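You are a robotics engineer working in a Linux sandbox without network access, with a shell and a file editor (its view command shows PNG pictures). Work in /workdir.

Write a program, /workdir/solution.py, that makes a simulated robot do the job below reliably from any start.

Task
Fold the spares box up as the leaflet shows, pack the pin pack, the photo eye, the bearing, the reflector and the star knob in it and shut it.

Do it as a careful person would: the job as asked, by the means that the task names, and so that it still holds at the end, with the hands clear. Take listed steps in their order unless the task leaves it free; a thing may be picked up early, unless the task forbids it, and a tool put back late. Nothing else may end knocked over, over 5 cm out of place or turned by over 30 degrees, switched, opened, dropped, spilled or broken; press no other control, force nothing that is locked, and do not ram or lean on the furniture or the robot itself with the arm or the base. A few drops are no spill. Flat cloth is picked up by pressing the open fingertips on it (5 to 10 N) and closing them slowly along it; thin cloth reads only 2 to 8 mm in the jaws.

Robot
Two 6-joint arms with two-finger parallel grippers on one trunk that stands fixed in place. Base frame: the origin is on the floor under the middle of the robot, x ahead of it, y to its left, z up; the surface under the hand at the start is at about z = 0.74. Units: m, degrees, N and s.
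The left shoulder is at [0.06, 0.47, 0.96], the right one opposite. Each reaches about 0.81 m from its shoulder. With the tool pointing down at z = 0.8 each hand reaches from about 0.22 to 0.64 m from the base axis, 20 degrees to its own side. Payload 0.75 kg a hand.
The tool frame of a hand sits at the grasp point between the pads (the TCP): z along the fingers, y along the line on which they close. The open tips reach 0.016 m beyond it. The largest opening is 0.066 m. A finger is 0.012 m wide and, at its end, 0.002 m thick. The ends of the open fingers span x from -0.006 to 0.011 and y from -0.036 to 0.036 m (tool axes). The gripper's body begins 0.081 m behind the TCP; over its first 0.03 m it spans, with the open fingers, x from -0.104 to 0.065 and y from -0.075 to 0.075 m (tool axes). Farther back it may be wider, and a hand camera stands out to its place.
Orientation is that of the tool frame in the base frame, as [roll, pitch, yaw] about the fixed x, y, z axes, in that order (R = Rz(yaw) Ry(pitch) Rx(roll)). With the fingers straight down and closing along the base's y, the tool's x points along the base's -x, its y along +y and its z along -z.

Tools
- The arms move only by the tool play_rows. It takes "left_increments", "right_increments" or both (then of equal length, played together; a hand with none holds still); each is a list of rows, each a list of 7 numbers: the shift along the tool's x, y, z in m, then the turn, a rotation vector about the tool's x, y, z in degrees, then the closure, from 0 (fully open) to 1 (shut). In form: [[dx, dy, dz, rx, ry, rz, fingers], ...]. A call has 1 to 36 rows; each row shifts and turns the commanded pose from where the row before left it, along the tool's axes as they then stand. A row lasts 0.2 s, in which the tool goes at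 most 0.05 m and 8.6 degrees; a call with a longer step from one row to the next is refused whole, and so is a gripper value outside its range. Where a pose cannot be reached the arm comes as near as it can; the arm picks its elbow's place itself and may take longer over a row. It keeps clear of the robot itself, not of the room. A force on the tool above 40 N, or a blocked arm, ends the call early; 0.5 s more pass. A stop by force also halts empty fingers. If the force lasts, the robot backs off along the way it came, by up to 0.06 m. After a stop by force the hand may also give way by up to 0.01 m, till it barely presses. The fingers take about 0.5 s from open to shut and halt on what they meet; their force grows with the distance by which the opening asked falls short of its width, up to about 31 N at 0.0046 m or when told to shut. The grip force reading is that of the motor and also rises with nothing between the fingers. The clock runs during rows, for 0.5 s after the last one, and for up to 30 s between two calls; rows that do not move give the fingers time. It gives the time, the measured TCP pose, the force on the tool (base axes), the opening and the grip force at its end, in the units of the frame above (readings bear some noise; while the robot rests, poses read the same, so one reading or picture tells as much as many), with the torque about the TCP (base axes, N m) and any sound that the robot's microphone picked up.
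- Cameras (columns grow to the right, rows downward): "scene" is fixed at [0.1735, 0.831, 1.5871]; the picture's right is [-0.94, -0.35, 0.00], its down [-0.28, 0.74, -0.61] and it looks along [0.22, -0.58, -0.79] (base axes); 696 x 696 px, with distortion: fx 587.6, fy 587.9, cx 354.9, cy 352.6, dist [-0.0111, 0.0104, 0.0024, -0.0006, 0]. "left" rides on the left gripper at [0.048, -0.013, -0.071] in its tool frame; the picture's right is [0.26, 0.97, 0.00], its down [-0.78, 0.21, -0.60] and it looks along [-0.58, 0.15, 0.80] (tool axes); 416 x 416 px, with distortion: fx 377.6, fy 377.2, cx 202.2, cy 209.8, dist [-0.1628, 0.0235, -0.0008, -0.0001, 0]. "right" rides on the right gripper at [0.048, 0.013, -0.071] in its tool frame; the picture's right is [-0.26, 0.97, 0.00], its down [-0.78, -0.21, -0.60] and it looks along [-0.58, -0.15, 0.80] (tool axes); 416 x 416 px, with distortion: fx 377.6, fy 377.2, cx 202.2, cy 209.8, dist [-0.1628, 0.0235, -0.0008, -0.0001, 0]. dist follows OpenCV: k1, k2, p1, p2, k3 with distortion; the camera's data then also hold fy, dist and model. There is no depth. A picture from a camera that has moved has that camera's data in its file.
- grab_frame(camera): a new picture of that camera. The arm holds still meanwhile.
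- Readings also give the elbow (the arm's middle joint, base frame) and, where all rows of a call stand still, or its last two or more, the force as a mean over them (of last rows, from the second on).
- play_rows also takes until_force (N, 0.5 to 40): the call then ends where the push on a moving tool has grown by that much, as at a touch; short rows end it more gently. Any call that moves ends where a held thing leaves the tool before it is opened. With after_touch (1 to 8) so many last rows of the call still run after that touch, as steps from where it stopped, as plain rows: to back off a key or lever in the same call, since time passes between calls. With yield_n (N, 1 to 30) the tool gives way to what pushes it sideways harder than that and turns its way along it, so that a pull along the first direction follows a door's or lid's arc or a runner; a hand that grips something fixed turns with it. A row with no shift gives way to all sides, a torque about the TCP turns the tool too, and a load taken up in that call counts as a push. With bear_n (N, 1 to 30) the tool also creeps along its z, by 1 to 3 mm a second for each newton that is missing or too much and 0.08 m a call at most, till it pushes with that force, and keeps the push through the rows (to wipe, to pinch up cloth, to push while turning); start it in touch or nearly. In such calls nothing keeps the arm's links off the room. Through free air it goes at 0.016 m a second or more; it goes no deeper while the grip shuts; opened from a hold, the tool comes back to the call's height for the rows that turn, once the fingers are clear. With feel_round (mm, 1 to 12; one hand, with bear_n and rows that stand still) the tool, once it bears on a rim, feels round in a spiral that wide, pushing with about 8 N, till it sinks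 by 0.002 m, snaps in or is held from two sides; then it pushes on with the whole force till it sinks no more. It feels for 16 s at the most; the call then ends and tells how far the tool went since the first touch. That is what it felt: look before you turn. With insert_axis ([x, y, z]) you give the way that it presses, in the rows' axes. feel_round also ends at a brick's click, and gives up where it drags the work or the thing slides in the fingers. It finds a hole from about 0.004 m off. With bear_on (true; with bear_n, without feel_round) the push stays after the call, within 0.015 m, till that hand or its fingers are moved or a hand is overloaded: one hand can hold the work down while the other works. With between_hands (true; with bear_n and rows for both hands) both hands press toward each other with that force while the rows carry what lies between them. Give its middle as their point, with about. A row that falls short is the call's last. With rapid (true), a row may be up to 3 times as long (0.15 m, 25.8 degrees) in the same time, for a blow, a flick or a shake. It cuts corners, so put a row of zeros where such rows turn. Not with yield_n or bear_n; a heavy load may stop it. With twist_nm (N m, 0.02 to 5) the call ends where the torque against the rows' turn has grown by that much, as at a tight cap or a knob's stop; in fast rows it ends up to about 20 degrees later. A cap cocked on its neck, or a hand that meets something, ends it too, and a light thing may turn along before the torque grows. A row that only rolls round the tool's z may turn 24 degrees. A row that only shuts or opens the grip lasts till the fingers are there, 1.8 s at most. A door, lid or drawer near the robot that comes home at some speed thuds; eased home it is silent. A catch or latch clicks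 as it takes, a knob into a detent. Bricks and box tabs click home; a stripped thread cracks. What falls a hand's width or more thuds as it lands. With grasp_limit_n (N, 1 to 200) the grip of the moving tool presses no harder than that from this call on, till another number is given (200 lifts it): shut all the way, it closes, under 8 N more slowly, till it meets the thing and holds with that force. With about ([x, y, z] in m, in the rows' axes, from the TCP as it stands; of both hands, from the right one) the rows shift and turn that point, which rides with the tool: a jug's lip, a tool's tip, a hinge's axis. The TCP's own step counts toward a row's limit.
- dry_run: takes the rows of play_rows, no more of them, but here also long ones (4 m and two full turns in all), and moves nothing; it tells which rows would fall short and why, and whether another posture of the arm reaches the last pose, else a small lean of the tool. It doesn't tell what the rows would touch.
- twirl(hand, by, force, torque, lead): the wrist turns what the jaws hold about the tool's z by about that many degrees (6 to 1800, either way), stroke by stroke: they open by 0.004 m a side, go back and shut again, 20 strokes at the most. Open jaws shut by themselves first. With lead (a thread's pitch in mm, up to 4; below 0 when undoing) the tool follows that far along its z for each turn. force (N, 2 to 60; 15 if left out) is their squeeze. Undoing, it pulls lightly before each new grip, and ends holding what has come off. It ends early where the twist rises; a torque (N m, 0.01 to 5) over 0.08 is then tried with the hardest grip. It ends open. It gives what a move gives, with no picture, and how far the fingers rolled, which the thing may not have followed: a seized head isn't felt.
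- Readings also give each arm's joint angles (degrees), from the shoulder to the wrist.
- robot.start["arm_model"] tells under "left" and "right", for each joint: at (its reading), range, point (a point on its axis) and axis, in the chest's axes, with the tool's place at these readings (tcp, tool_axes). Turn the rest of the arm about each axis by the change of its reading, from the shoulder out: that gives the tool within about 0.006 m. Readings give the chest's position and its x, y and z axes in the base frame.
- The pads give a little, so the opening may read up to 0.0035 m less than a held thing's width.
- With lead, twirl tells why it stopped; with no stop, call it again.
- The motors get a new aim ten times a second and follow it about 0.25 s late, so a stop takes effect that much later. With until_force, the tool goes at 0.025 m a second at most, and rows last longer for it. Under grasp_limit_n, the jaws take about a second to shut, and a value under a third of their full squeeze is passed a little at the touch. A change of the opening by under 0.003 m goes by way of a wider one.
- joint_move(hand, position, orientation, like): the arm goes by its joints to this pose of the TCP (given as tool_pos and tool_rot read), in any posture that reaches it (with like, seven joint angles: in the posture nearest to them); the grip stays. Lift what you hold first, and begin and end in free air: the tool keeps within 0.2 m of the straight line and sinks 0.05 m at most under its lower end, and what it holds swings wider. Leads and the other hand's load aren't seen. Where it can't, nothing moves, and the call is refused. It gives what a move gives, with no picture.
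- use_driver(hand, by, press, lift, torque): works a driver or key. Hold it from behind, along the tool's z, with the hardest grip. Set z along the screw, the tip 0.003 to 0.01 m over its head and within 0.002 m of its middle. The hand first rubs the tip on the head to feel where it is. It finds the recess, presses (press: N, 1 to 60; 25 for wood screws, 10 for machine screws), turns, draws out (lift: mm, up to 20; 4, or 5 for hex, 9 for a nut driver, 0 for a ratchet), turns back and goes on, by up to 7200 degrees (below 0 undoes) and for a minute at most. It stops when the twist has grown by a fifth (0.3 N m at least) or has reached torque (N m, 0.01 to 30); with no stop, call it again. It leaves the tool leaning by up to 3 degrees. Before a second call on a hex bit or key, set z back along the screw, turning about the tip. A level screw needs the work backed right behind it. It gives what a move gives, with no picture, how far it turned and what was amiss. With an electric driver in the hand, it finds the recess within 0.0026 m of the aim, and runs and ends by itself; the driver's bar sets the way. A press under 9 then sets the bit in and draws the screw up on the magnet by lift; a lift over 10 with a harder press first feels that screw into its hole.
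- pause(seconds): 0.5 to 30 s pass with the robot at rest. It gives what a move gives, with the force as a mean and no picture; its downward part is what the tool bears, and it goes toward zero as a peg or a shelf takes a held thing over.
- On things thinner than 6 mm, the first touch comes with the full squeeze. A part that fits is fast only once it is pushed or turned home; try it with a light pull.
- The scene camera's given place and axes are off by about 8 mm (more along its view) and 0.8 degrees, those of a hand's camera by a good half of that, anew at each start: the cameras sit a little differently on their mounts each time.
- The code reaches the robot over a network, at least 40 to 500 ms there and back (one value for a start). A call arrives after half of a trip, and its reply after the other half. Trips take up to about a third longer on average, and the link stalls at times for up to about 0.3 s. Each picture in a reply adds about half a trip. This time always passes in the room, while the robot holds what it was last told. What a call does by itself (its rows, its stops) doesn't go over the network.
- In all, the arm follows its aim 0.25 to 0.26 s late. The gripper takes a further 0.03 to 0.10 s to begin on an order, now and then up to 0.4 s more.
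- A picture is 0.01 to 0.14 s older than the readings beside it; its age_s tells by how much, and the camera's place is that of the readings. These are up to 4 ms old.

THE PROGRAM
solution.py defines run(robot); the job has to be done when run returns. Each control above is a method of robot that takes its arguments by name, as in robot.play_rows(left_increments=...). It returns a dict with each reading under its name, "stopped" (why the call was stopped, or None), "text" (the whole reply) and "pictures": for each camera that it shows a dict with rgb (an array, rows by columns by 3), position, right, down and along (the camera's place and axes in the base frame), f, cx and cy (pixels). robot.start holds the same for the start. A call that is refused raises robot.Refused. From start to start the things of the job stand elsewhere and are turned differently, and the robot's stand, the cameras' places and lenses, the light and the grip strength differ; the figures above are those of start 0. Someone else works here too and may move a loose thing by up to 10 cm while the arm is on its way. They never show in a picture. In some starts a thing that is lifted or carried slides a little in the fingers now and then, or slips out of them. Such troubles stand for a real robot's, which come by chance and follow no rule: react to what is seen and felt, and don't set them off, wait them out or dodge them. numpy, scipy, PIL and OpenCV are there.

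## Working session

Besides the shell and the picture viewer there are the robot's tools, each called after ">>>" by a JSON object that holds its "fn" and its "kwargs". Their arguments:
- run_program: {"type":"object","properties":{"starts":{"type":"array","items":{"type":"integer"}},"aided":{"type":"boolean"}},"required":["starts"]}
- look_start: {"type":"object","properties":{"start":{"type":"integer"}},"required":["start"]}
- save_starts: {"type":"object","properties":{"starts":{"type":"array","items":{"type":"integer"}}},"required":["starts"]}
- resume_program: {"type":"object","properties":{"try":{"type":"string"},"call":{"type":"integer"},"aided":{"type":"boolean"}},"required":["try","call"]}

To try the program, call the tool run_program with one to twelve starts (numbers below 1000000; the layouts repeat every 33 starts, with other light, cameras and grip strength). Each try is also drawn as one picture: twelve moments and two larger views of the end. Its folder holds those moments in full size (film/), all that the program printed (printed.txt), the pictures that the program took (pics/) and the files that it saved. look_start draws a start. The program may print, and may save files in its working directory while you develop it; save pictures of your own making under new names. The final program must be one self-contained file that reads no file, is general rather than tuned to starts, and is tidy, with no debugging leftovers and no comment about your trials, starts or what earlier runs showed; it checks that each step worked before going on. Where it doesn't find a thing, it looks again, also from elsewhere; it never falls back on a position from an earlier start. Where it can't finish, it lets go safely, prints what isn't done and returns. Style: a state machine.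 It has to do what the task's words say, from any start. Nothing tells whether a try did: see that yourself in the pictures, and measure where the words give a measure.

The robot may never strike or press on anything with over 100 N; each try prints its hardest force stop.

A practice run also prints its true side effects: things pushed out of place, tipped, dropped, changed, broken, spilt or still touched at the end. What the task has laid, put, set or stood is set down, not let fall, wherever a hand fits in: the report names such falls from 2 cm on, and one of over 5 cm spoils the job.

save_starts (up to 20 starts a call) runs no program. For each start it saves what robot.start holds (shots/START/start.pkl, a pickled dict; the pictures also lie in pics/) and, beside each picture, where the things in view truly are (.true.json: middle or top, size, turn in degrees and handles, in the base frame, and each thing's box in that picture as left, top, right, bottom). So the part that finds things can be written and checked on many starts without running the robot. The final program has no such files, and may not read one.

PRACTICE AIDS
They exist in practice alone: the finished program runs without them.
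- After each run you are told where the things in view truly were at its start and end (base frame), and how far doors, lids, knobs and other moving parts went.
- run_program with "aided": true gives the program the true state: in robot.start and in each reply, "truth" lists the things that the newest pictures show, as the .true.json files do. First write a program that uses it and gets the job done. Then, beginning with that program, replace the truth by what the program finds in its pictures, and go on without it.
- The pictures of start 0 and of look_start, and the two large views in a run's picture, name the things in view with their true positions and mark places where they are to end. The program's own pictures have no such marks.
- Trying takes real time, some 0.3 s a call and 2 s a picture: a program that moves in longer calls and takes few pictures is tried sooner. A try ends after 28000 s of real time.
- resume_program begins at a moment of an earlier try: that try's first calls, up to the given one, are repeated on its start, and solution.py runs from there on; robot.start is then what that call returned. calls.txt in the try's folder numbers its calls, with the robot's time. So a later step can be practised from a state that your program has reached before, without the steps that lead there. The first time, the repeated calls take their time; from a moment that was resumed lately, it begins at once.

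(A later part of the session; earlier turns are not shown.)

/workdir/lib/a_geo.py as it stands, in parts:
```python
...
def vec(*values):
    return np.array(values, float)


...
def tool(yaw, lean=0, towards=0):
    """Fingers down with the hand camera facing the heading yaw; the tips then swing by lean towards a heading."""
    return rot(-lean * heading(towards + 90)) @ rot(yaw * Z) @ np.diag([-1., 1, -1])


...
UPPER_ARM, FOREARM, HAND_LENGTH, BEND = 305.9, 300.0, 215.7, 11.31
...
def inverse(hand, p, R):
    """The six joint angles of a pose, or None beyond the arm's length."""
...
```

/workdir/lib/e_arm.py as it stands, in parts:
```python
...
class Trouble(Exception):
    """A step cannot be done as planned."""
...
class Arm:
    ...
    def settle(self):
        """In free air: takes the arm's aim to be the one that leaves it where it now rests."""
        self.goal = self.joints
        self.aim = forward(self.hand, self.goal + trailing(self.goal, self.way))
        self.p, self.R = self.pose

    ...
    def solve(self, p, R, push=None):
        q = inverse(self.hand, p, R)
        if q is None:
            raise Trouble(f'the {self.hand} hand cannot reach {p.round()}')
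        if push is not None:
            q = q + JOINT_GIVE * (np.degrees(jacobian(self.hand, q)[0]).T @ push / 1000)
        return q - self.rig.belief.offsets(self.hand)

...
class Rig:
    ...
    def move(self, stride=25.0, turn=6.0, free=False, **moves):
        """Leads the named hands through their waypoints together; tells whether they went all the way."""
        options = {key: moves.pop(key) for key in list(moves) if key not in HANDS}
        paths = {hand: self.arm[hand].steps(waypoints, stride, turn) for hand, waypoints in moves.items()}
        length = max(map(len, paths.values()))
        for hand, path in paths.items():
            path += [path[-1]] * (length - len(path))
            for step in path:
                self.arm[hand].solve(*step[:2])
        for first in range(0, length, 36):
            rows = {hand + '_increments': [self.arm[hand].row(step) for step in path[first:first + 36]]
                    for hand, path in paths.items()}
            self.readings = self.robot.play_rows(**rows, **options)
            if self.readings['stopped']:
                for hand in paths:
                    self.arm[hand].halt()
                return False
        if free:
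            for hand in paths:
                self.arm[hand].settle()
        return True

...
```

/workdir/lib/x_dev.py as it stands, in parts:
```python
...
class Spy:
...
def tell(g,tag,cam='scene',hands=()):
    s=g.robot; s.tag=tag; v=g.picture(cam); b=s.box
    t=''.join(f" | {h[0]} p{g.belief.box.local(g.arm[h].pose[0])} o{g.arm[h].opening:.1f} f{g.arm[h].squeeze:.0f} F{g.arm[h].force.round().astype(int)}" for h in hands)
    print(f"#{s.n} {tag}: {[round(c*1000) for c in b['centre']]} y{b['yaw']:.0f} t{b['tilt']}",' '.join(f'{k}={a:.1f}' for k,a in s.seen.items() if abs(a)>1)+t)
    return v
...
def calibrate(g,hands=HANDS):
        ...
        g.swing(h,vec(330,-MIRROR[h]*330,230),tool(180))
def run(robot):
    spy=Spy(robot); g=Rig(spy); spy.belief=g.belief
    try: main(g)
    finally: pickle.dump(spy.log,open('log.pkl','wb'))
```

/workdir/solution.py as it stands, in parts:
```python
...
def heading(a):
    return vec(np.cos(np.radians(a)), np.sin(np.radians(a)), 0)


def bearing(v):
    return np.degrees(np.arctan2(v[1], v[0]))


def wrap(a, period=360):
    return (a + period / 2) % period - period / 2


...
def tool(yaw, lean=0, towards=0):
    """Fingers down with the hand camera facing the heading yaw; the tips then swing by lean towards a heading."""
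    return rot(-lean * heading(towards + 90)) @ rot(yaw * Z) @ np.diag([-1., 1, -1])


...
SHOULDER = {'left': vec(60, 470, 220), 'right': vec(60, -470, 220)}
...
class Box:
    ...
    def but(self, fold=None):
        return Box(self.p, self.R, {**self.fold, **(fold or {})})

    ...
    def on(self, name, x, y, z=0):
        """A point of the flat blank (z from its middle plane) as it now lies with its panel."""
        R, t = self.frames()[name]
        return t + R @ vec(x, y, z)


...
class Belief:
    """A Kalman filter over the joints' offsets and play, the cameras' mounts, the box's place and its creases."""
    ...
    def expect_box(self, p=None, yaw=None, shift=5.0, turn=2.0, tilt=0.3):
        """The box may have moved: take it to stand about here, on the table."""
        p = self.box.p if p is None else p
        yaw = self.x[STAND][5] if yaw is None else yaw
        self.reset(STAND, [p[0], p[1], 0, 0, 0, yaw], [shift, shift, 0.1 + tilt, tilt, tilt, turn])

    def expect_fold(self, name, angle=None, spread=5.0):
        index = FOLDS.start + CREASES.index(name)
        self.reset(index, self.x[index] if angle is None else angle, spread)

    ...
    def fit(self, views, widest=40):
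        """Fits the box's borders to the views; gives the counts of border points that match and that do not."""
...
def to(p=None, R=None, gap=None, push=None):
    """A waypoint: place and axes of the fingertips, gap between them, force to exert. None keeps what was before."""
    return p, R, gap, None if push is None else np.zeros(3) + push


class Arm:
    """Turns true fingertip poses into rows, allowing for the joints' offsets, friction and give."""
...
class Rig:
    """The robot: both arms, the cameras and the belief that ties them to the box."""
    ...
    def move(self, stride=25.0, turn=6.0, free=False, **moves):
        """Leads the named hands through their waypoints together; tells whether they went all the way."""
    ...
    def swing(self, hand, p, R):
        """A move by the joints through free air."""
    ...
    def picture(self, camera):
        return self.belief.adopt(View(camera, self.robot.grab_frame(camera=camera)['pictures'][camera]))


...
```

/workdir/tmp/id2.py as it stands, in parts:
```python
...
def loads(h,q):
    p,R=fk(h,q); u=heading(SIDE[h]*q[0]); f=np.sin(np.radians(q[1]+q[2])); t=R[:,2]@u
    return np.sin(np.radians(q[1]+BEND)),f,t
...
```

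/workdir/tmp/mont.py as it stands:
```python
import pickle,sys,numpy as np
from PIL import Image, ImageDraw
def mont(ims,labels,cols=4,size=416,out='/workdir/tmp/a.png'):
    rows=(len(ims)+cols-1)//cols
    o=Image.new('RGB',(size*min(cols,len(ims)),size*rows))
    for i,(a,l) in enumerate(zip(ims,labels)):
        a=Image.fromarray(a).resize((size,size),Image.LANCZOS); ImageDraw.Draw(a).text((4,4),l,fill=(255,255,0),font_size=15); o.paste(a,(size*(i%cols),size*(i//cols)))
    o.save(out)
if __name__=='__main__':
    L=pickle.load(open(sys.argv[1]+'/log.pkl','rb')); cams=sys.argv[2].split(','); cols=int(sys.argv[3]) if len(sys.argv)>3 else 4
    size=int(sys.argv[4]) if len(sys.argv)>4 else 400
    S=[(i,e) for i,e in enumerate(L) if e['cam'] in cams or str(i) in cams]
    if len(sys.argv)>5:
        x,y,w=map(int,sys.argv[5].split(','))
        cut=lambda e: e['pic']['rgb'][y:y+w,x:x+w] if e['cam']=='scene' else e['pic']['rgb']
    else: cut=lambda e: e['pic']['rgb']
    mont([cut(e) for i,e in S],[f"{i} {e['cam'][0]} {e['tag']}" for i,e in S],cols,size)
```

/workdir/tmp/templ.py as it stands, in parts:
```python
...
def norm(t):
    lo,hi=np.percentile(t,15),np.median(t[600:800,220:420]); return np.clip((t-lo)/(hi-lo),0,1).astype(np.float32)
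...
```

>>> {"fn": "run_program", "kwargs": {"starts": [24], "aided": true}}

```text
start 24: the program ran to its end; ended at 81 s after 55 calls; force stops 0; side effects: none; picture: runs/020_start24/film.png
truly, at the start (base frame, m): spares box middle [0.425, 0.226, 0.741], turned 3.0 degrees; pin pack middle [0.324, -0.062, 0.751], turned 164.0 degrees; spares box inside top [0.425, 0.228, 0.743], turned 3.0 degrees; photo eye middle [0.321, -0.162, 0.75], turned -130.0 degrees; bearing middle [0.546, -0.243, 0.748], turned 52.0 degrees; reflector middle [0.521, 0.012, 0.748], turned 169.0 degrees; star knob middle [0.459, -0.023, 0.752], turned 1.0 degrees; spares box left side middle [0.316, 0.221, 0.741], turned to 0.0 degrees (shut 90.0, open 0.0); spares box left front ear middle [0.32, 0.117, 0.741], turned to -0.0 degrees (shut 90.0, open 0.0); spares box front wall middle [0.429, 0.124, 0.741], turned to -0.0 degrees (shut 90.0, open 0.0); spares box wall top middle [0.43, 0.099, 0.741], turned to -0.0 degrees (shut 90.0, open 0.0); spares box left back ear middle [0.311, 0.322, 0.741], turned to 0.0 degrees (shut 90.0, open 0.0); spares box back wall middle [0.42, 0.328, 0.741], turned to -0.0 degrees (shut 90.0, open 0.0); spares box inner wall middle [0.432, 0.073, 0.741], turned to 0.0 degrees (shut 90.0, open 0.0); spares box right side middle [0.534, 0.231, 0.741], turned to 0.0 degrees (shut 90.0, open 0.0); spares box right front ear middle [0.538, 0.127, 0.741], turned to -0.0 degrees (shut 90.0, open 0.0)
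truly, at the end (base frame, m): spares box middle [0.432, 0.22, 0.741], turned 2.0 degrees; pin pack middle [0.324, -0.062, 0.751], turned 164.0 degrees; spares box inside top [0.432, 0.222, 0.743], turned 2.0 degrees; photo eye middle [0.321, -0.162, 0.75], turned -130.0 degrees; bearing middle [0.546, -0.243, 0.748], turned 52.0 degrees; reflector middle [0.521, 0.012, 0.748], turned 169.0 degrees; star knob middle [0.459, -0.023, 0.752], turned 1.0 degrees; spares box right back ear middle [0.538, 0.323, 0.751], turned to 21.7 degrees (shut 90.0, open 0.0); spares box right side middle [0.541, 0.224, 0.741], turned to -0.0 degrees (shut 90.0, open 0.0); spares box back wall middle [0.429, 0.322, 0.741], turned to 0.0 degrees (shut 90.0, open 0.0); spares box right lid wing middle [0.524, 0.425, 0.742], turned to 0.1 degrees (shut 90.0, open 0.0); spares box lid middle [0.425, 0.418, 0.741], turned to -0.0 degrees (shut 90.0, open 0.0); leaflet middle [0.748, 0.3, 0.873], turned -97.0 degrees; spares box right front ear middle [0.545, 0.12, 0.742], turned to 0.1 degrees (shut 90.0, open 0.0); spares box front wall middle [0.436, 0.119, 0.742], turned to 0.0 degrees (shut 90.0, open 0.0); spares box left back ear middle [0.32, 0.318, 0.742], turned to 0.3 degrees (shut 90.0, open 0.0)
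truly, parts that move: spares box left side turns from 90 (shut) to 0 (open) degrees: 0 at the start, 0 to 9.2 on the way, 0.1 at the end; spares box left front ear turns from 90 (shut) to 0 (open) degrees: -0 at the start, -0 to -0 on the way, 0 at the end; spares box front wall turns from 90 (shut) to 0 (open) degrees: -0 at the start, -0 to -0 on the way, 0 at the end; spares box wall top turns from 90 (shut) to 0 (open) degrees: -0 at the start, -0 to -0 on the way, 0 at the end; spares box left back ear turns from 90 (shut) to 0 (open) degrees: 0 at the start, 0 to 0.3 on the way, 0.3 at the end; spares box back wall turns from 90 (shut) to 0 (open) degrees: -0 at the start, -0 to 0.1 on the way, 0 at the end; spares box inner wall turns from 90 (shut) to 0 (open) degrees: 0 at the start, 0 to 0 on the way, 0 at the end; spares box right side turns from 90 (shut) to 0 (open) degrees: 0 at the start, -0.1 to 8.7 on the way, -0 at the end
cal left True (155, 3) [-0.8 -0.2 -0.   2.3  1.3  0.9] [ 2.9 -5.8 -2.4]
cal left True (230, 35) [-1.  -0.3 -0.2  2.7  1.5  0.3] [ 2.8 -6.1 -2.3]
cal left True (139, 35) [-1.2 -0.2 -0.3  2.9  1.7 -0. ] [ 3.2 -6.  -2.7]
fit (108, 8)
#13 down: [425, 226, 741] y3 t0  | l p[101.5 -20.3   4.6] o65.5 f0 F[-8  7 24]
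   T [-0.07, -0.68, 0.3] tilt -2.2683966886640587
#15 shut: [426, 226, 741] y3 t0  | l p[102.5 -20.4   4.7] o62.4 f7 F[ 1  1 23]
#17 phi4: [426, 226, 741] y3 t0 side+=8.7 | l p[102.  -20.3   8.4] o61.9 f5 F[ 9 -3 12]
#19 phi9: [427, 226, 741] y3 t0  | l p[ 96.4 -20.4   9.9] o48.6 f1 F[ 1  0 17]
#21 released: [430, 223, 741] y2 t0 
fit (116, 6)
#27 down: [430, 223, 741] y2 t0  | l p[-100.1  -21.7    3.9] o65.5 f0 F[ 4 -2 25]
   T [-0.05, 0.94, -0.03] tilt -2.9748666450628023
#29 shut: [427, 223, 741] y2 t0  | l p[-101.8  -21.6    3.6] o62.1 f6 F[ 1 -1 21]
#31 phi4: [427, 223, 741] y2 t0 side-=9.2 | l p[-101.3  -21.8    7.4] o61.5 f6 F[-6  4 22]
#33 phi9: [427, 223, 741] y2 t0  | l p[-99.6 -21.8  10.1] o58.7 f0 F[-6  4 23]
#35 released: [431, 223, 741] y3 t0 
fit (64, 6)
#41 down: [431, 223, 741] y3 t0  | l p[104.8  99.4   4.7] o65.6 f0 F[ 3 -1 25]
   T [0.7, 0.23, 0.34] tilt -2.341636496866897
#43 shut: [432, 225, 742] y3 t0  | l p[104.8 100.4   4.7] o63.9 f4 F[ 1  0 25]
#45 phi4: [432, 224, 742] y3 t0 back ear+=7.4 | l p[104.7  99.8   8. ] o63.1 f6 F[-9  5 22]
#47 phi14: [432, 224, 742] y3 t0 back ear+=19.8 | l p[104.7  98.6  13.7] o62.2 f3 F[-11   5  25]
#49 phi26: [432, 224, 742] y3 t0 back ear+=34.4 | l p[104.6  95.6  19.9] o60.7 f2 F[-9  6 24]
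#51 phi38: [432, 224, 742] y3 t0 back ear+=48.9 | l p[104.4  91.   25. ] o58.7 f4 F[-11   7  24]
#53 released: [432, 220, 741] y2 t0 back ear+=21.7
#55 later: [432, 220, 741] y2 t0 back ear+=21.7
```

```bash
cd /workdir; python - <<'E'
s=open('lib/x_dev.py').read()
s=s[:s.index('def run(robot):')]+'''def check(g,name,**extra):
    g.readings=g.robot.pause(seconds=0.5); s=g.robot; B=g.belief
    st=dict(n=s.n,B=dict(B.__dict__),arms={h:{k:v for k,v in a.__dict__.items() if k!='rig'} for h,a in g.arm.items()},fold=s.fold,box=s.box,extra=extra)
    pickle.dump(st,open(f'ck_{name}.pkl','wb')); print(f'CHECK {name} at call {s.n}')
def run(robot):
    spy=Spy(robot)
    if RESUME:
        import base64; st=pickle.loads(base64.b64decode(RESUME))
        g=Rig.__new__(Rig); g.robot=spy; g.readings=robot.start; g.belief=Belief.__new__(Belief); g.belief.__dict__=st['B']; g.arm={}
        for h,d in st['arms'].items(): a=g.arm[h]=Arm.__new__(Arm); a.__dict__=d; a.rig=g
        spy.fold,spy.box,spy.n=st['fold'],st['box'],st['n']; g.extra=st['extra']
    else: g=Rig(spy)
    spy.belief=g.belief
    try: main(g)
    finally: pickle.dump(spy.log,open('log.pkl','wb'))
def look(g,h,shift=3,turn=1):
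    g.belief.expect_box(shift=shift,turn=turn); g.robot.tag='look'; v=g.picture(h)
    for k,a in g.robot.fold.items(): g.belief.expect_fold(k,a,0.5)
    return g.belief.fit([v])
'''
open('lib/x_dev.py','w').write(s)
E
cat > mk <<'E'
#!/bin/bash
cd /workdir; cat lib/[a-w]_*.py lib/x_dev.py dev/$1 > solution.py
if [ -n "$2" ]; then echo "RESUME='$(base64 -w0 runs/$2.pkl)'" >> solution.py; else echo "RESUME=None" >> solution.py; fi
python -c "import ast;ast.parse(open('solution.py').read())"
E
cat > dev/e10.py <<'E'
def main(g):
    calibrate(g,['left']); h='left'; a=g.arm[h]; x,y,d,N,down=104,99,90,6,16; p0=-2.6
    for z in (70,12):
        b=g.belief.box; hd=b.yaw+d; az=bearing(b.p-SHOULDER[h])
        s=1 if abs(wrap(hd-90-az-180))<abs(wrap(hd+90-az-180)) else -1
        R=lambda phi: tool(hd-90*s,phi,hd)
        if z>50: g.swing(h,b.at(x,y,z),R(p0)); m=look(g,h,10,3)
        else: g.move(**{h:[to(b.at(x,y,z),R(p0),66)]},free=True); m=look(g,h)
    b=g.belief.box; p=b.at(x,y,1.5); u=heading(hd)
    g.move(**{h:[to(p+3*Z,R(p0)),to(p),to(push=-down*Z)]},stride=4)
    g.move(**{h:[to(gap=0),to(),to(),to()]},grasp_limit_n=N); tell(g,'shut',h,[h])
    pA=p-s*R(p0)[:,1]*a.opening/2
    viaA=lambda pA,phi,w,gap=None: to(pA+s*R(phi)[:,1]*w/2,R(phi),gap)
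    for phi in (20,40,50): g.move(**{h:[viaA(pA,phi,a.opening)]},turn=3); tell(g,f'phi{phi}',h,[h])
    g.move(**{h:[viaA(pA,50,66,66),to(),to()]}); tell(g,'open',h,[h])
    g.move(**{h:[viaA(pA,-2,66,66)]}); tell(g,'back',h,[h])
    g.move(**{h:[viaA(pA,-2,62,0),to(),to()]},grasp_limit_n=200); 
    for w in (50,40,30,20):
        g.move(**{h:[viaA(pA,5,w,w-3),to()]}); tell(g,f'w{w}',h,[h])
    g.move(**{h:[to(push=0),to(a.p+2*Z),to(a.p+15*u+2*Z,gap=55),to(a.p+70*Z+15*u)]}); tell(g,'released',h)
    for ang in (90,110,130,150,175):
        look(g,h,8,3); b=g.belief.box; cur=g.robot.fold['back ear+']; lean=lambda t: max(-45,min(45,90-t))
        at=lambda t,r: b.but({'back ear+':t}).on('back ear+',109,76+r)
        Rl=lambda t: tool(hd-90*s,-lean(t),hd)
        if ang<=130:
            g.move(**{h:[to(at(cur,70),Rl(cur),20),to(at(cur,25)),to(gap=0),to(),to()]})
            g.move(**{h:[to(at(t,25),Rl(t),None,-8*Z) for t in np.linspace(cur,ang,6)]}); tell(g,f'to{ang}',h,[h])
            g.move(**{h:[to(at(t,25),Rl(t),None,0) for t in np.linspace(ang,ang-30,4)]+[to(gap=25),to(),to(at(ang-30,80))]}); tell(g,'released',h)
        else:
            pr=b.at(109,76-25,0)
            g.move(**{h:[to(b.at(109,86,70),Rl(90),0),to(b.at(109,86,45))]+[to(at(t,42)+3*Z,None,None,-4*Z*(t>120)) for t in np.linspace(95,ang,6)]+[to(push=-10*Z)]},stride=10); tell(g,f'to{ang}','scene',[h])
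            g.move(**{h:[to(a.p+25*Z,push=0),to(b.at(109,80,90),gap=66)]}); tell(g,'released',h)
    check(g,'end')
E
./mk e10.py
```

```text
(no output)
```

>>> {"fn": "run_program", "kwargs": {"starts": [24], "aided": true}}

```text
start 24: the program ran to its end; ended at 83 s after 64 calls; force stops 0; side effects: none; picture: runs/021_start24/film.png
truly, at the start (base frame, m): spares box middle [0.425, 0.226, 0.741], turned 3.0 degrees; pin pack middle [0.324, -0.062, 0.751], turned 164.0 degrees; spares box inside top [0.425, 0.228, 0.743], turned 3.0 degrees; photo eye middle [0.321, -0.162, 0.75], turned -130.0 degrees; bearing middle [0.546, -0.243, 0.748], turned 52.0 degrees; reflector middle [0.521, 0.012, 0.748], turned 169.0 degrees; star knob middle [0.459, -0.023, 0.752], turned 1.0 degrees; spares box left side middle [0.316, 0.221, 0.741], turned to 0.0 degrees (shut 90.0, open 0.0); spares box left front ear middle [0.32, 0.117, 0.741], turned to -0.0 degrees (shut 90.0, open 0.0); spares box front wall middle [0.429, 0.124, 0.741], turned to -0.0 degrees (shut 90.0, open 0.0); spares box wall top middle [0.43, 0.099, 0.741], turned to -0.0 degrees (shut 90.0, open 0.0); spares box left back ear middle [0.311, 0.322, 0.741], turned to 0.0 degrees (shut 90.0, open 0.0); spares box back wall middle [0.42, 0.328, 0.741], turned to -0.0 degrees (shut 90.0, open 0.0); spares box inner wall middle [0.432, 0.073, 0.741], turned to 0.0 degrees (shut 90.0, open 0.0); spares box right side middle [0.534, 0.231, 0.741], turned to 0.0 degrees (shut 90.0, open 0.0); spares box right front ear middle [0.538, 0.127, 0.741], turned to -0.0 degrees (shut 90.0, open 0.0)
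truly, at the end (base frame, m): spares box middle [0.424, 0.217, 0.742], turned 0.0 degrees; pin pack middle [0.324, -0.062, 0.751], turned 164.0 degrees; spares box inside top [0.424, 0.218, 0.743], turned 0.0 degrees; photo eye middle [0.321, -0.162, 0.75], turned -130.0 degrees; bearing middle [0.546, -0.243, 0.748], turned 52.0 degrees; reflector middle [0.521, 0.012, 0.748], turned 169.0 degrees; star knob middle [0.459, -0.023, 0.752], turned 1.0 degrees; spares box right back ear middle [0.533, 0.311, 0.759], turned to 44.1 degrees (shut 90.0, open 0.0); spares box right side middle [0.533, 0.217, 0.742], turned to -0.0 degrees (shut 90.0, open 0.0); spares box back wall middle [0.424, 0.319, 0.742], turned to -0.0 degrees (shut 90.0, open 0.0); spares box right lid wing middle [0.522, 0.418, 0.742], turned to 0.1 degrees (shut 90.0, open 0.0); spares box lid middle [0.423, 0.415, 0.741], turned to 0.0 degrees (shut 90.0, open 0.0); leaflet middle [0.748, 0.3, 0.873], turned -97.0 degrees; spares box right front ear middle [0.533, 0.113, 0.742], turned to 0.2 degrees (shut 90.0, open 0.0); spares box front wall middle [0.424, 0.115, 0.742], turned to -0.0 degrees (shut 90.0, open 0.0); spares box left back ear middle [0.315, 0.317, 0.742], turned to 0.1 degrees (shut 90.0, open 0.0)
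truly, parts that move: spares box left side turns from 90 (shut) to 0 (open) degrees: 0 at the start, 0 to 0 on the way, 0 at the end; spares box left front ear turns from 90 (shut) to 0 (open) degrees: -0 at the start, -0 to -0 on the way, -0 at the end; spares box front wall turns from 90 (shut) to 0 (open) degrees: -0 at the start, -0 to 0.1 on the way, -0 at the end; spares box wall top turns from 90 (shut) to 0 (open) degrees: -0 at the start, -0 to -0 on the way, -0 at the end; spares box left back ear turns from 90 (shut) to 0 (open) degrees: 0 at the start, 0 to 0.1 on the way, 0.1 at the end; spares box back wall turns from 90 (shut) to 0 (open) degrees: -0 at the start, -0 to 0.2 on the way, -0 at the end; spares box inner wall turns from 90 (shut) to 0 (open) degrees: 0 at the start, 0 to 0 on the way, 0 at the end; spares box right side turns from 90 (shut) to 0 (open) degrees: 0 at the start, -0.2 to 0 on the way, -0 at the end
cal left True (155, 3) [-0.8 -0.2 -0.   2.3  1.3  0.9] [ 2.9 -5.8 -2.4]
cal left True (228, 36) [-1.  -0.3 -0.2  2.7  1.5  0.2] [ 2.8 -6.1 -2.3]
cal left True (143, 33) [-1.2 -0.2 -0.3  2.9  1.7 -0.1] [ 3.2 -6.  -2.7]
#14 shut: [425, 226, 742] y2 t0  | l p[104.4 100.6   4.3] o59.2 f6 F[-3  1 24]
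#16 phi20: [426, 225, 742] y3 t0 back ear+=25.6 | l p[104.2  97.6  15.6] o57.6 f6 F[-10   6  22]
#18 phi40: [426, 225, 742] y3 t0 back ear+=48.0 | l p[104.4  91.7  24.1] o55.3 f4 F[-11   7  24]
#20 phi50: [426, 225, 742] y3 t0 back ear+=58.4 | l p[104.3  88.6  27. ] o53.4 f5 F[-12   8  25]
#22 open: [427, 224, 742] y3 t0 back ear+=26.4 | l p[105.4  91.2  31. ] o64.1 f0 F[ 7 -5 12]
#24 back: [427, 224, 742] y3 t0 back ear+=26.4 | l p[106.2 103.6   4.7] o66.0 f0 F[ 7 -2 11]
#27 w50: [427, 233, 742] y3 t0 back ear+=44.1 | l p[107.1 107.3   7.6] o46.1 f0 F[-11   8  23]
#29 w40: [427, 234, 742] y3 t0 back ear+=50.5 | l p[107.6 102.6   7.1] o36.0 f0 F[-9  8 23]
#31 w30: [428, 234, 742] y3 t0 back ear+=63.4 | l p[107.6  98.7   6.9] o25.8 f0 F[-9  9 23]
#33 w20: [428, 234, 742] y3 t0 back ear+=75.2 | l p[107.9  94.1   6.5] o15.8 f0 F[-9  8 23]
#35 released: [424, 217, 742] y0 t0 back ear+=44.1
  MSG#37 left hand out of reach, approached as far as the arm can: row 4 (row 4: joint 6 at its end (1 is at the shoulder); short by 0.009 m and 3.0 degrees)
#39 to90: [424, 217, 742] y0 t0 back ear+=44.1 | l p[ 99.7 104.   58.7] o0.0 f26 F[-10   7   2]
#41 released: [424, 217, 742] y0 t0 back ear+=44.1
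#45 to110: [424, 217, 742] y0 t0 back ear+=44.1 | l p[103.1  94.1  50.9] o0.0 f23 F[-13  10   3]
#47 released: [424, 217, 742] y0 t0 back ear+=44.1
  MSG#50 left hand out of reach, approached as far as the arm can: row 16 (row 16: joint 2 at its end (1 is at the shoulder); short by 0.005 m and 5.0 degrees)
#51 to130: [424, 217, 742] y0 t0 back ear+=44.1 | l p[103.3  92.5  49.1] o0.0 f24 F[-15  12   4]
#53 released: [424, 217, 742] y0 t0 back ear+=44.1
#56 to150: [424, 217, 742] y0 t0 back ear+=44.1 | l p[97.  77.9 47.7] o0.0 f26 F[ 2 -1  3]
#58 released: [424, 217, 742] y0 t0 back ear+=44.1
#61 to175: [424, 217, 742] y0 t0 back ear+=44.1 | l p[98.2 76.1 30.4] o0.0 f24 F[ 2 -1  4]
#63 released: [424, 217, 742] y0 t0 back ear+=44.1
CHECK end at call 64
```

```bash
cd /workdir; python tmp/mont.py runs/021_start24 8,9,10,12,14,15,17,18 4 400
```

```text
(no output)
```

View /workdir/tmp/a.png

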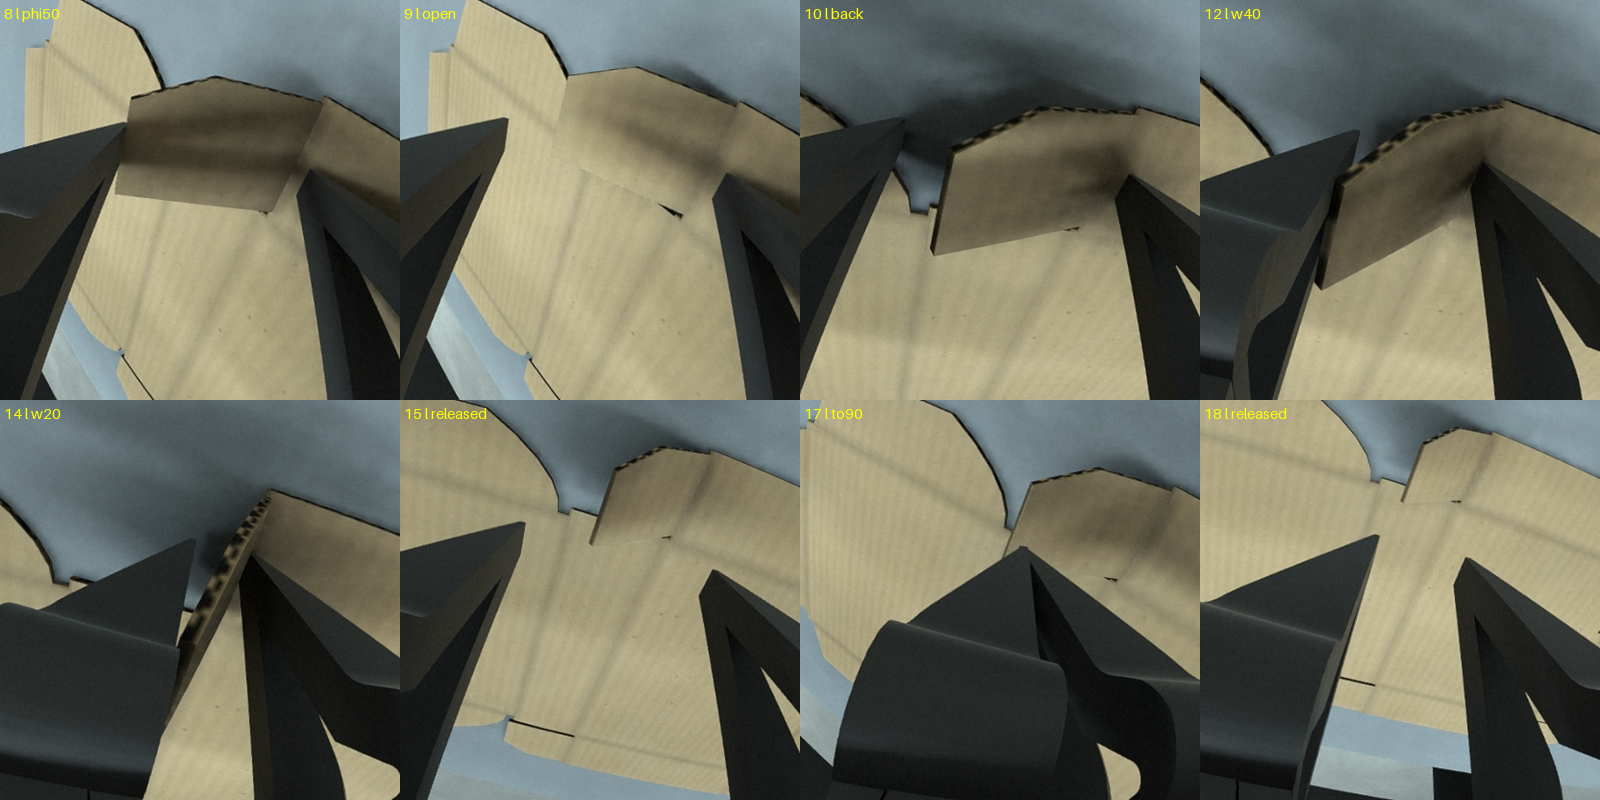

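```bash
cd /workdir; python - <<'E'
s=open('lib/a_geo.py').read()
s+='''

def room(hand, p, R):
    """How many degrees a pose leaves before the nearest joint limit or straight joint (below 0: out of reach)."""
    q = inverse(hand, p, R)
    if q is None:
        return -np.linalg.norm(p - HAND_LENGTH * R[:, 2] - SHOULDER[hand]) + UPPER_ARM + FOREARM - 10
    return min((q - vec(-175, -104, 20, -175, 6, -175)).min(), (vec(175, 70, 178, 175, 126, 175) - q).min())
'''
open('lib/a_geo.py','w').write(s)
s=open('lib/e_arm.py').read()
s=s.replace("""        if q is None:
            raise Trouble(f'the {self.hand} hand cannot reach {p.round()}')
""","""        if room(self.hand, p, R) < 0:
            raise Trouble(f'the {self.hand} hand cannot reach {p.round()}')
""").replace("if self.readings['stopped']:","if self.readings['stopped'] or 'out of reach' in self.readings['text']:")
s=s.replace("        if room(self.hand, p, R) < 0:\n            raise Trouble(f'the {self.hand} hand cannot reach {p.round()}')","        if room(self.hand, p, R) < 0:\n            raise Trouble(f'the {self.hand} hand cannot reach {p.round()} {q}')")
open('lib/e_arm.py','w').write(s)
E
cat > dev/e10.py <<'E'
def main(g):
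    h='left'; a=g.arm[h]; a.settle(); b=g.belief.box; hd=b.yaw+90
    g.swing(h,b.at(109,90,90),tool(hd+90))
    for ang in (90,110,130,150,175):
        print(look(g,h,8,3)); b=g.belief.box; cur=g.robot.fold['back ear+']; lean=lambda t: max(-40,min(40,90-t))
        at=lambda t,r: b.but({'back ear+':t}).on('back ear+',109,76+r)
        Rl=lambda t: tool(hd+90,-lean(t),hd)
        if ang<=130:
            g.move(left=[to(at(cur,70),Rl(cur),20)],free=True); g.move(left=[to(at(cur,25)),to(gap=0),to(),to()],grasp_limit_n=200)
            g.move(left=[to(at(t,25),Rl(t),None,-5*Z) for t in np.linspace(cur,ang,6)]); tell(g,f'to{ang}',h,[h])
            g.move(left=[to(at(t,25),Rl(t),None,0) for t in np.linspace(ang,ang-30,4)]+[to(gap=25),to(),to(at(ang-30,80))],free=True); tell(g,'released',h)
        else:
            g.move(left=[to(b.at(109,76,70),Rl(90),0),to(at(cur,42)+3*Z+5*heading(hd))]+[to(at(t,42)+3*Z,None,None,-4*Z*(t>120)) for t in np.linspace(cur,ang,6)],stride=10); tell(g,f'to{ang}','scene',[h])
            g.move(left=[to(a.p+25*Z,push=0),to(b.at(109,70,90),gap=66)],free=True); tell(g,'released',h)
    check(g,'end')
E
./mk e10.py 021_start24/ck_end
```

```text
(no output)
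```

>>> {"fn": "resume_program", "kwargs": {"try": "021_start24", "call": 64, "aided": true}}

```text
start 24: the program crashed; ended at 84 s after 2 calls; force stops 0; side effects: none; picture: runs/022_start24/film.png
truly, at the start (base frame, m): spares box middle [0.425, 0.226, 0.741], turned 3.0 degrees; pin pack middle [0.324, -0.062, 0.751], turned 164.0 degrees; spares box inside top [0.425, 0.228, 0.743], turned 3.0 degrees; photo eye middle [0.321, -0.162, 0.75], turned -130.0 degrees; bearing middle [0.546, -0.243, 0.748], turned 52.0 degrees; reflector middle [0.521, 0.012, 0.748], turned 169.0 degrees; star knob middle [0.459, -0.023, 0.752], turned 1.0 degrees; spares box left side middle [0.316, 0.221, 0.741], turned to 0.0 degrees (shut 90.0, open 0.0); spares box left front ear middle [0.32, 0.117, 0.741], turned to -0.0 degrees (shut 90.0, open 0.0); spares box front wall middle [0.429, 0.124, 0.741], turned to -0.0 degrees (shut 90.0, open 0.0); spares box wall top middle [0.43, 0.099, 0.741], turned to -0.0 degrees (shut 90.0, open 0.0); spares box left back ear middle [0.311, 0.322, 0.741], turned to 0.0 degrees (shut 90.0, open 0.0); spares box back wall middle [0.42, 0.328, 0.741], turned to -0.0 degrees (shut 90.0, open 0.0); spares box inner wall middle [0.432, 0.073, 0.741], turned to 0.0 degrees (shut 90.0, open 0.0); spares box right side middle [0.534, 0.231, 0.741], turned to 0.0 degrees (shut 90.0, open 0.0); spares box right front ear middle [0.538, 0.127, 0.741], turned to -0.0 degrees (shut 90.0, open 0.0)
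truly, at the end (base frame, m): spares box middle [0.424, 0.217, 0.742], turned 0.0 degrees; pin pack middle [0.324, -0.062, 0.751], turned 164.0 degrees; spares box inside top [0.424, 0.218, 0.743], turned 0.0 degrees; photo eye middle [0.321, -0.162, 0.75], turned -130.0 degrees; bearing middle [0.546, -0.243, 0.748], turned 52.0 degrees; reflector middle [0.521, 0.012, 0.748], turned 169.0 degrees; star knob middle [0.459, -0.023, 0.752], turned 1.0 degrees; spares box right back ear middle [0.533, 0.311, 0.759], turned to 44.1 degrees (shut 90.0, open 0.0); spares box right side middle [0.533, 0.217, 0.742], turned to -0.0 degrees (shut 90.0, open 0.0); spares box back wall middle [0.424, 0.319, 0.742], turned to -0.0 degrees (shut 90.0, open 0.0); spares box right lid wing middle [0.522, 0.418, 0.742], turned to 0.1 degrees (shut 90.0, open 0.0); spares box lid middle [0.423, 0.415, 0.741], turned to 0.0 degrees (shut 90.0, open 0.0); leaflet middle [0.748, 0.3, 0.873], turned -97.0 degrees; spares box right front ear middle [0.533, 0.113, 0.742], turned to 0.2 degrees (shut 90.0, open 0.0); spares box left back ear middle [0.315, 0.317, 0.742], turned to 0.1 degrees (shut 90.0, open 0.0); spares box front wall middle [0.424, 0.115, 0.742], turned to -0.0 degrees (shut 90.0, open 0.0)
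truly, parts that move: spares box left side turns from 90 (shut) to 0 (open) degrees: 0 at the start, 0 to 0 on the way, 0 at the end; spares box left front ear turns from 90 (shut) to 0 (open) degrees: -0 at the start, -0 to -0 on the way, -0 at the end; spares box front wall turns from 90 (shut) to 0 (open) degrees: -0 at the start, -0 to 0.1 on the way, -0 at the end; spares box wall top turns from 90 (shut) to 0 (open) degrees: -0 at the start, -0 to -0 on the way, -0 at the end; spares box left back ear turns from 90 (shut) to 0 (open) degrees: 0 at the start, 0 to 0.1 on the way, 0.1 at the end; spares box back wall turns from 90 (shut) to 0 (open) degrees: -0 at the start, -0 to 0.2 on the way, -0 at the end; spares box inner wall turns from 90 (shut) to 0 (open) degrees: 0 at the start, 0 to 0 on the way, 0 at the end; spares box right side turns from 90 (shut) to 0 (open) degrees: 0 at the start, -0.2 to 0 on the way, -0 at the end
(161, 57)
Traceback (most recent call last):
  File "solution.py", line 725, in run
    try: main(g)
         ~~~~^^^
  File "solution.py", line 739, in main
    g.move(left=[to(at(cur,70),Rl(cur),20)],free=True); g.move(left=[to(at(cur,25)),to(gap=0),to(),to()],grasp_limit_n=200)
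    ~~~~~~^^^^^^^^^^^^^^^^^^^^^^^^^^^^^^^^^^^^^^^^^^^^
  File "solution.py", line 638, in move
    self.arm[hand].solve(*step[:2])
    ~~~~~~~~~~~~~~~~~~~~^^^^^^^^^^^
  File "solution.py", line 590, in solve
    raise Trouble(f'the {self.hand} hand cannot reach {p.round()} {q}')
<run_path>.Trouble: the left hand cannot reach [530. 322.  73.] [  10.3   34.5   86.5   20.1   57.3 -179.7]
```

```bash
cd /workdir; sed -i 's/tool(hd+90/tool(hd-90/g' dev/e10.py; sed -i 's/with the hand camera facing the heading yaw/with the hand camera looking towards the heading yaw/' lib/a_geo.py; ./mk e10.py 021_start24/ck_end
```

```text
(no output)
```

>>> {"fn": "resume_program", "kwargs": {"try": "021_start24", "call": 64, "aided": true}}

```text
start 24: the program ran to its end; ended at 132 s after 33 calls; force stops 0; side effects: none; picture: runs/023_start24/film.png
truly, at the start (base frame, m): spares box middle [0.425, 0.226, 0.741], turned 3.0 degrees; pin pack middle [0.324, -0.062, 0.751], turned 164.0 degrees; spares box inside top [0.425, 0.228, 0.743], turned 3.0 degrees; photo eye middle [0.321, -0.162, 0.75], turned -130.0 degrees; bearing middle [0.546, -0.243, 0.748], turned 52.0 degrees; reflector middle [0.521, 0.012, 0.748], turned 169.0 degrees; star knob middle [0.459, -0.023, 0.752], turned 1.0 degrees; spares box left side middle [0.316, 0.221, 0.741], turned to 0.0 degrees (shut 90.0, open 0.0); spares box left front ear middle [0.32, 0.117, 0.741], turned to -0.0 degrees (shut 90.0, open 0.0); spares box front wall middle [0.429, 0.124, 0.741], turned to -0.0 degrees (shut 90.0, open 0.0); spares box wall top middle [0.43, 0.099, 0.741], turned to -0.0 degrees (shut 90.0, open 0.0); spares box left back ear middle [0.311, 0.322, 0.741], turned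 to 0.0 degrees (shut 90.0, open 0.0); spares box back wall middle [0.42, 0.328, 0.741], turned to -0.0 degrees (shut 90.0, open 0.0); spares box inner wall middle [0.432, 0.073, 0.741], turned to 0.0 degrees (shut 90.0, open 0.0); spares box right side middle [0.534, 0.231, 0.741], turned to 0.0 degrees (shut 90.0, open 0.0); spares box right front ear middle [0.538, 0.127, 0.741], turned to -0.0 degrees (shut 90.0, open 0.0)
truly, at the end (base frame, m): spares box middle [0.425, 0.207, 0.742], turned 0.0 degrees; pin pack middle [0.324, -0.062, 0.751], turned 164.0 degrees; spares box inside top [0.425, 0.208, 0.743], turned 0.0 degrees; photo eye middle [0.321, -0.162, 0.75], turned -130.0 degrees; bearing middle [0.546, -0.243, 0.748], turned 52.0 degrees; reflector middle [0.521, 0.01, 0.748], turned 171.0 degrees; star knob middle [0.459, -0.023, 0.752], turned 1.0 degrees; spares box right back ear middle [0.534, 0.297, 0.761], turned to 51.6 degrees (shut 90.0, open 0.0); spares box right side middle [0.534, 0.206, 0.742], turned to -0.0 degrees (shut 90.0, open 0.0); spares box back wall middle [0.426, 0.308, 0.742], turned to 0.0 degrees (shut 90.0, open 0.0); spares box right lid wing middle [0.526, 0.407, 0.742], turned to 0.1 degrees (shut 90.0, open 0.0); spares box lid middle [0.426, 0.405, 0.742], turned to -0.0 degrees (shut 90.0, open 0.0); spares box right front ear middle [0.533, 0.102, 0.742], turned to 0.4 degrees (shut 90.0, open 0.0); leaflet middle [0.748, 0.3, 0.873], turned -97.0 degrees; spares box front wall middle [0.424, 0.105, 0.742], turned to 0.2 degrees (shut 90.0, open 0.0); spares box left back ear middle [0.317, 0.309, 0.742], turned to 0.1 degrees (shut 90.0, open 0.0)
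truly, parts that move: spares box left side turns from 90 (shut) to 0 (open) degrees: 0 at the start, 0 to 0 on the way, 0 at the end; spares box left front ear turns from 90 (shut) to 0 (open) degrees: -0 at the start, -0 to -0 on the way, -0 at the end; spares box front wall turns from 90 (shut) to 0 (open) degrees: -0 at the start, -0 to 0.2 on the way, 0.2 at the end; spares box wall top turns from 90 (shut) to 0 (open) degrees: -0 at the start, -0 to -0 on the way, 0 at the end; spares box left back ear turns from 90 (shut) to 0 (open) degrees: 0 at the start, 0 to 0.1 on the way, 0.1 at the end; spares box back wall turns from 90 (shut) to 0 (open) degrees: -0 at the start, -0.2 to 0.1 on the way, 0 at the end; spares box inner wall turns from 90 (shut) to 0 (open) degrees: 0 at the start, 0 to 0 on the way, 0 at the end; spares box right side turns from 90 (shut) to 0 (open) degrees: 0 at the start, -0.9 to 0.2 on the way, -0 at the end
(114, 4)
#70 to90: [426, 216, 742] y1 t0 back ear+=88.9 | l p[109.7  74.1  29.4] o1.9 f33 F[-7  5  7]
#72 released: [424, 217, 741] y-1 t0 back ear+=46.9
(107, 8)
#77 to110: [425, 214, 742] y1 t0 back ear+=109.4 | l p[110.6  68.   25.9] o1.9 f33 F[-9  7  6]
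#79 released: [422, 214, 742] y-1 t0 back ear+=55.5
(105, 11)
#84 to130: [425, 209, 742] y1 t0 back ear+=130.0 | l p[111.6  58.3  22.8] o1.9 f33 F[-11   9   9]
#86 released: [423, 208, 742] y0 t0 back ear+=67.0
(114, 5)
#89 to150: [423, 208, 742] y0 t0 back ear+=57.3 | l p[106.8  42.3  21.2] o0.0 f25 F[-10   6   3]
#91 released: [423, 208, 742] y0 t0 back ear+=57.3
(116, 3)
#94 to175: [425, 207, 741] y0 t0 back ear+=51.6 | l p[107.   35.8   6. ] o0.0 f26 F[-10   6   8]
#96 released: [425, 207, 742] y0 t0 back ear+=51.6
CHECK end at call 97
```

```bash
cd /workdir; cat > dev/e10.py <<'E'
def main(g):
    h='left'; a=g.arm[h]; a.settle(); b=g.belief.box; hd=b.yaw+90; u=heading(hd)
    for ang,wait in ((130,0),(130,25),(155,0),(180,0),(180,15)):
        print(look(g,h,8,3)); b=g.belief.box; cur=g.robot.fold['back ear+']; lean=lambda t: max(-40,min(40,90-t))
        at=lambda t,r,z=0: b.but({'back ear+':t}).on('back ear+',109,76+r,z)
        Rl=lambda t: tool(hd-90,-lean(t),hd)
        if ang<=130:
            g.move(left=[to(at(cur,70),Rl(cur),20)],free=True); g.move(left=[to(at(cur,25)),to(gap=0),to(),to()],grasp_limit_n=200)
            g.move(left=[to(at(t,25),Rl(t),None,-5*Z) for t in np.linspace(cur,ang,6)]); tell(g,f'to{ang}',h,[h])
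            if wait: g.readings=g.robot.pause(seconds=wait)
            g.move(left=[to(at(t,25),Rl(t),None,0) for t in np.linspace(ang,ang-30,4)]+[to(gap=60),to(),to(),to(at(ang-30,80))],free=True); tell(g,'released',h)
        else:
            g.move(left=[to(b.at(109,130,70),Rl(90),0),to(b.at(109,125,35))],free=True)
            g.move(left=[to(at(t,40,-4),Rl(min(t,130)),None,-4*Z*(t>120)) for t in np.linspace(cur,ang,8)]+[to(push=-(15 if ang>170 else 3)*Z)],stride=10); tell(g,f'to{ang}',h,[h])
            if wait: g.readings=g.robot.pause(seconds=wait)
            g.move(left=[to(at(t,40,-4),Rl(min(t,130)),None,0) for t in np.linspace(ang,70,6)]+[to(b.at(109,110,90),gap=66)],free=True); tell(g,'released',h)
    check(g,'end')
E
./mk e10.py 023_start24/ck_end
```

```text
(no output)
```

>>> {"fn": "resume_program", "kwargs": {"try": "023_start24", "call": 97, "aided": true}}

```text
start 24: the program crashed; ended at 182 s after 17 calls; force stops 0; side effects: none; picture: runs/024_start24/film.png
truly, at the start (base frame, m): spares box middle [0.425, 0.226, 0.741], turned 3.0 degrees; pin pack middle [0.324, -0.062, 0.751], turned 164.0 degrees; spares box inside top [0.425, 0.228, 0.743], turned 3.0 degrees; photo eye middle [0.321, -0.162, 0.75], turned -130.0 degrees; bearing middle [0.546, -0.243, 0.748], turned 52.0 degrees; reflector middle [0.521, 0.012, 0.748], turned 169.0 degrees; star knob middle [0.459, -0.023, 0.752], turned 1.0 degrees; spares box left side middle [0.316, 0.221, 0.741], turned to 0.0 degrees (shut 90.0, open 0.0); spares box left front ear middle [0.32, 0.117, 0.741], turned to -0.0 degrees (shut 90.0, open 0.0); spares box front wall middle [0.429, 0.124, 0.741], turned to -0.0 degrees (shut 90.0, open 0.0);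 spares box wall top middle [0.43, 0.099, 0.741], turned to -0.0 degrees (shut 90.0, open 0.0); spares box left back ear middle [0.311, 0.322, 0.741], turned to 0.0 degrees (shut 90.0, open 0.0); spares box back wall middle [0.42, 0.328, 0.741], turned to -0.0 degrees (shut 90.0, open 0.0); spares box inner wall middle [0.432, 0.073, 0.741], turned to 0.0 degrees (shut 90.0, open 0.0); spares box right side middle [0.534, 0.231, 0.741], turned to 0.0 degrees (shut 90.0, open 0.0); spares box right front ear middle [0.538, 0.127, 0.741], turned to -0.0 degrees (shut 90.0, open 0.0)
truly, at the end (base frame, m): spares box middle [0.424, 0.205, 0.742], turned -1.0 degrees; pin pack middle [0.324, -0.062, 0.751], turned 164.0 degrees; spares box inside top [0.424, 0.207, 0.743], turned -1.0 degrees; photo eye middle [0.321, -0.162, 0.75], turned -130.0 degrees; bearing middle [0.546, -0.243, 0.748], turned 52.0 degrees; reflector middle [0.52, 0.006, 0.748], turned 179.0 degrees; star knob middle [0.459, -0.023, 0.752], turned 1.0 degrees; spares box right back ear middle [0.535, 0.284, 0.767], turned to 77.5 degrees (shut 90.0, open 0.0); spares box right lid wing middle [0.528, 0.404, 0.742], turned to 0.0 degrees (shut 90.0, open 0.0); spares box back wall middle [0.426, 0.307, 0.742], turned to -0.1 degrees (shut 90.0, open 0.0); spares box right side middle [0.533, 0.202, 0.742], turned to -0.7 degrees (shut 90.0, open 0.0); spares box lid middle [0.429, 0.403, 0.742], turned to 0.1 degrees (shut 90.0, open 0.0); spares box lid flap middle [0.431, 0.495, 0.742], turned to -0.0 degrees (shut 90.0, open 0.0); leaflet middle [0.748, 0.3, 0.873], turned -97.0 degrees; spares box left back ear middle [0.318, 0.309, 0.742], turned to 0.1 degrees (shut 90.0, open 0.0); spares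 box left lid wing middle [0.33, 0.409, 0.742], turned to 0.0 degrees (shut 90.0, open 0.0)
truly, parts that move: spares box left side turns from 90 (shut) to 0 (open) degrees: 0 at the start, 0 to 0 on the way, 0 at the end; spares box left front ear turns from 90 (shut) to 0 (open) degrees: -0 at the start, -0 to -0 on the way, -0 at the end; spares box front wall turns from 90 (shut) to 0 (open) degrees: -0 at the start, -0 to 0.2 on the way, 0.2 at the end; spares box wall top turns from 90 (shut) to 0 (open) degrees: -0 at the start, -0 to -0 on the way, 0 at the end; spares box left back ear turns from 90 (shut) to 0 (open) degrees: 0 at the start, 0 to 0.1 on the way, 0.1 at the end; spares box back wall turns from 90 (shut) to 0 (open) degrees: -0 at the start, -0.2 to 0.1 on the way, -0.1 at the end; spares box inner wall turns from 90 (shut) to 0 (open) degrees: 0 at the start, 0 to 0 on the way, 0 at the end; spares box right side turns from 90 (shut) to 0 (open) degrees: 0 at the start, -0.9 to 0.2 on the way, -0.7 at the end
(116, 3)
#102 to130: [426, 206, 742] y0 t0 back ear+=130.0 | l p[110.1  58.4  22.5] o1.9 f33 F[-10   9  10]
#104 released: [424, 205, 742] y-1 t0 back ear+=70.6
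(110, 7)
#109 to130: [425, 204, 742] y0 t0 back ear+=129.9 | l p[108.5  58.4  22. ] o1.9 f33 F[-11   9  10]
#112 released: [424, 205, 742] y-1 t0 back ear+=77.5
(104, 14)
Traceback (most recent call last):
  File "solution.py", line 725, in run
    try: main(g)
         ~~~~^^^
  File "solution.py", line 744, in main
    g.move(left=[to(at(t,40,-4),Rl(min(t,130)),None,-4*Z*(t>120)) for t in np.linspace(cur,ang,8)]+[to(push=-(15 if ang>170 else 3)*Z)],stride=10); tell(g,f'to{ang}',h,[h])
    ~~~~~~^^^^^^^^^^^^^^^^^^^^^^^^^^^^^^^^^^^^^^^^^^^^^^^^^^^^^^^^^^^^^^^^^^^^^^^^^^^^^^^^^^^^^^^^^^^^^^^^^^^^^^^^^^^^^^^^^^^^^^^^^^^^^^^^^^^^^^^^
  File "solution.py", line 638, in move
    self.arm[hand].solve(*step[:2])
    ~~~~~~~~~~~~~~~~~~~~^^^^^^^^^^^
  File "solution.py", line 590, in solve
    raise Trouble(f'the {self.hand} hand cannot reach {p.round()} {q}')
<run_path>.Trouble: the left hand cannot reach [534. 248.  22.] [ 37.3  71.9  31.5 -31.5 101.6  37.7]
```

```bash
cd /workdir; sed -i 's/((130,0),(130,25),(155,0),(180,0),(180,15))/((150,0),(165,0),(180,0),(180,15))/; s/Rl(min(t,130))/Rl(min(t,105))/g' dev/e10.py; sed -i 's/^    check(g,.end.)/    g.readings=g.robot.pause(seconds=25); tell(g,"later",h); check(g,"end")/' dev/e10.py; ./mk e10.py 023_start24/ck_end
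```

```text
(no output)
```

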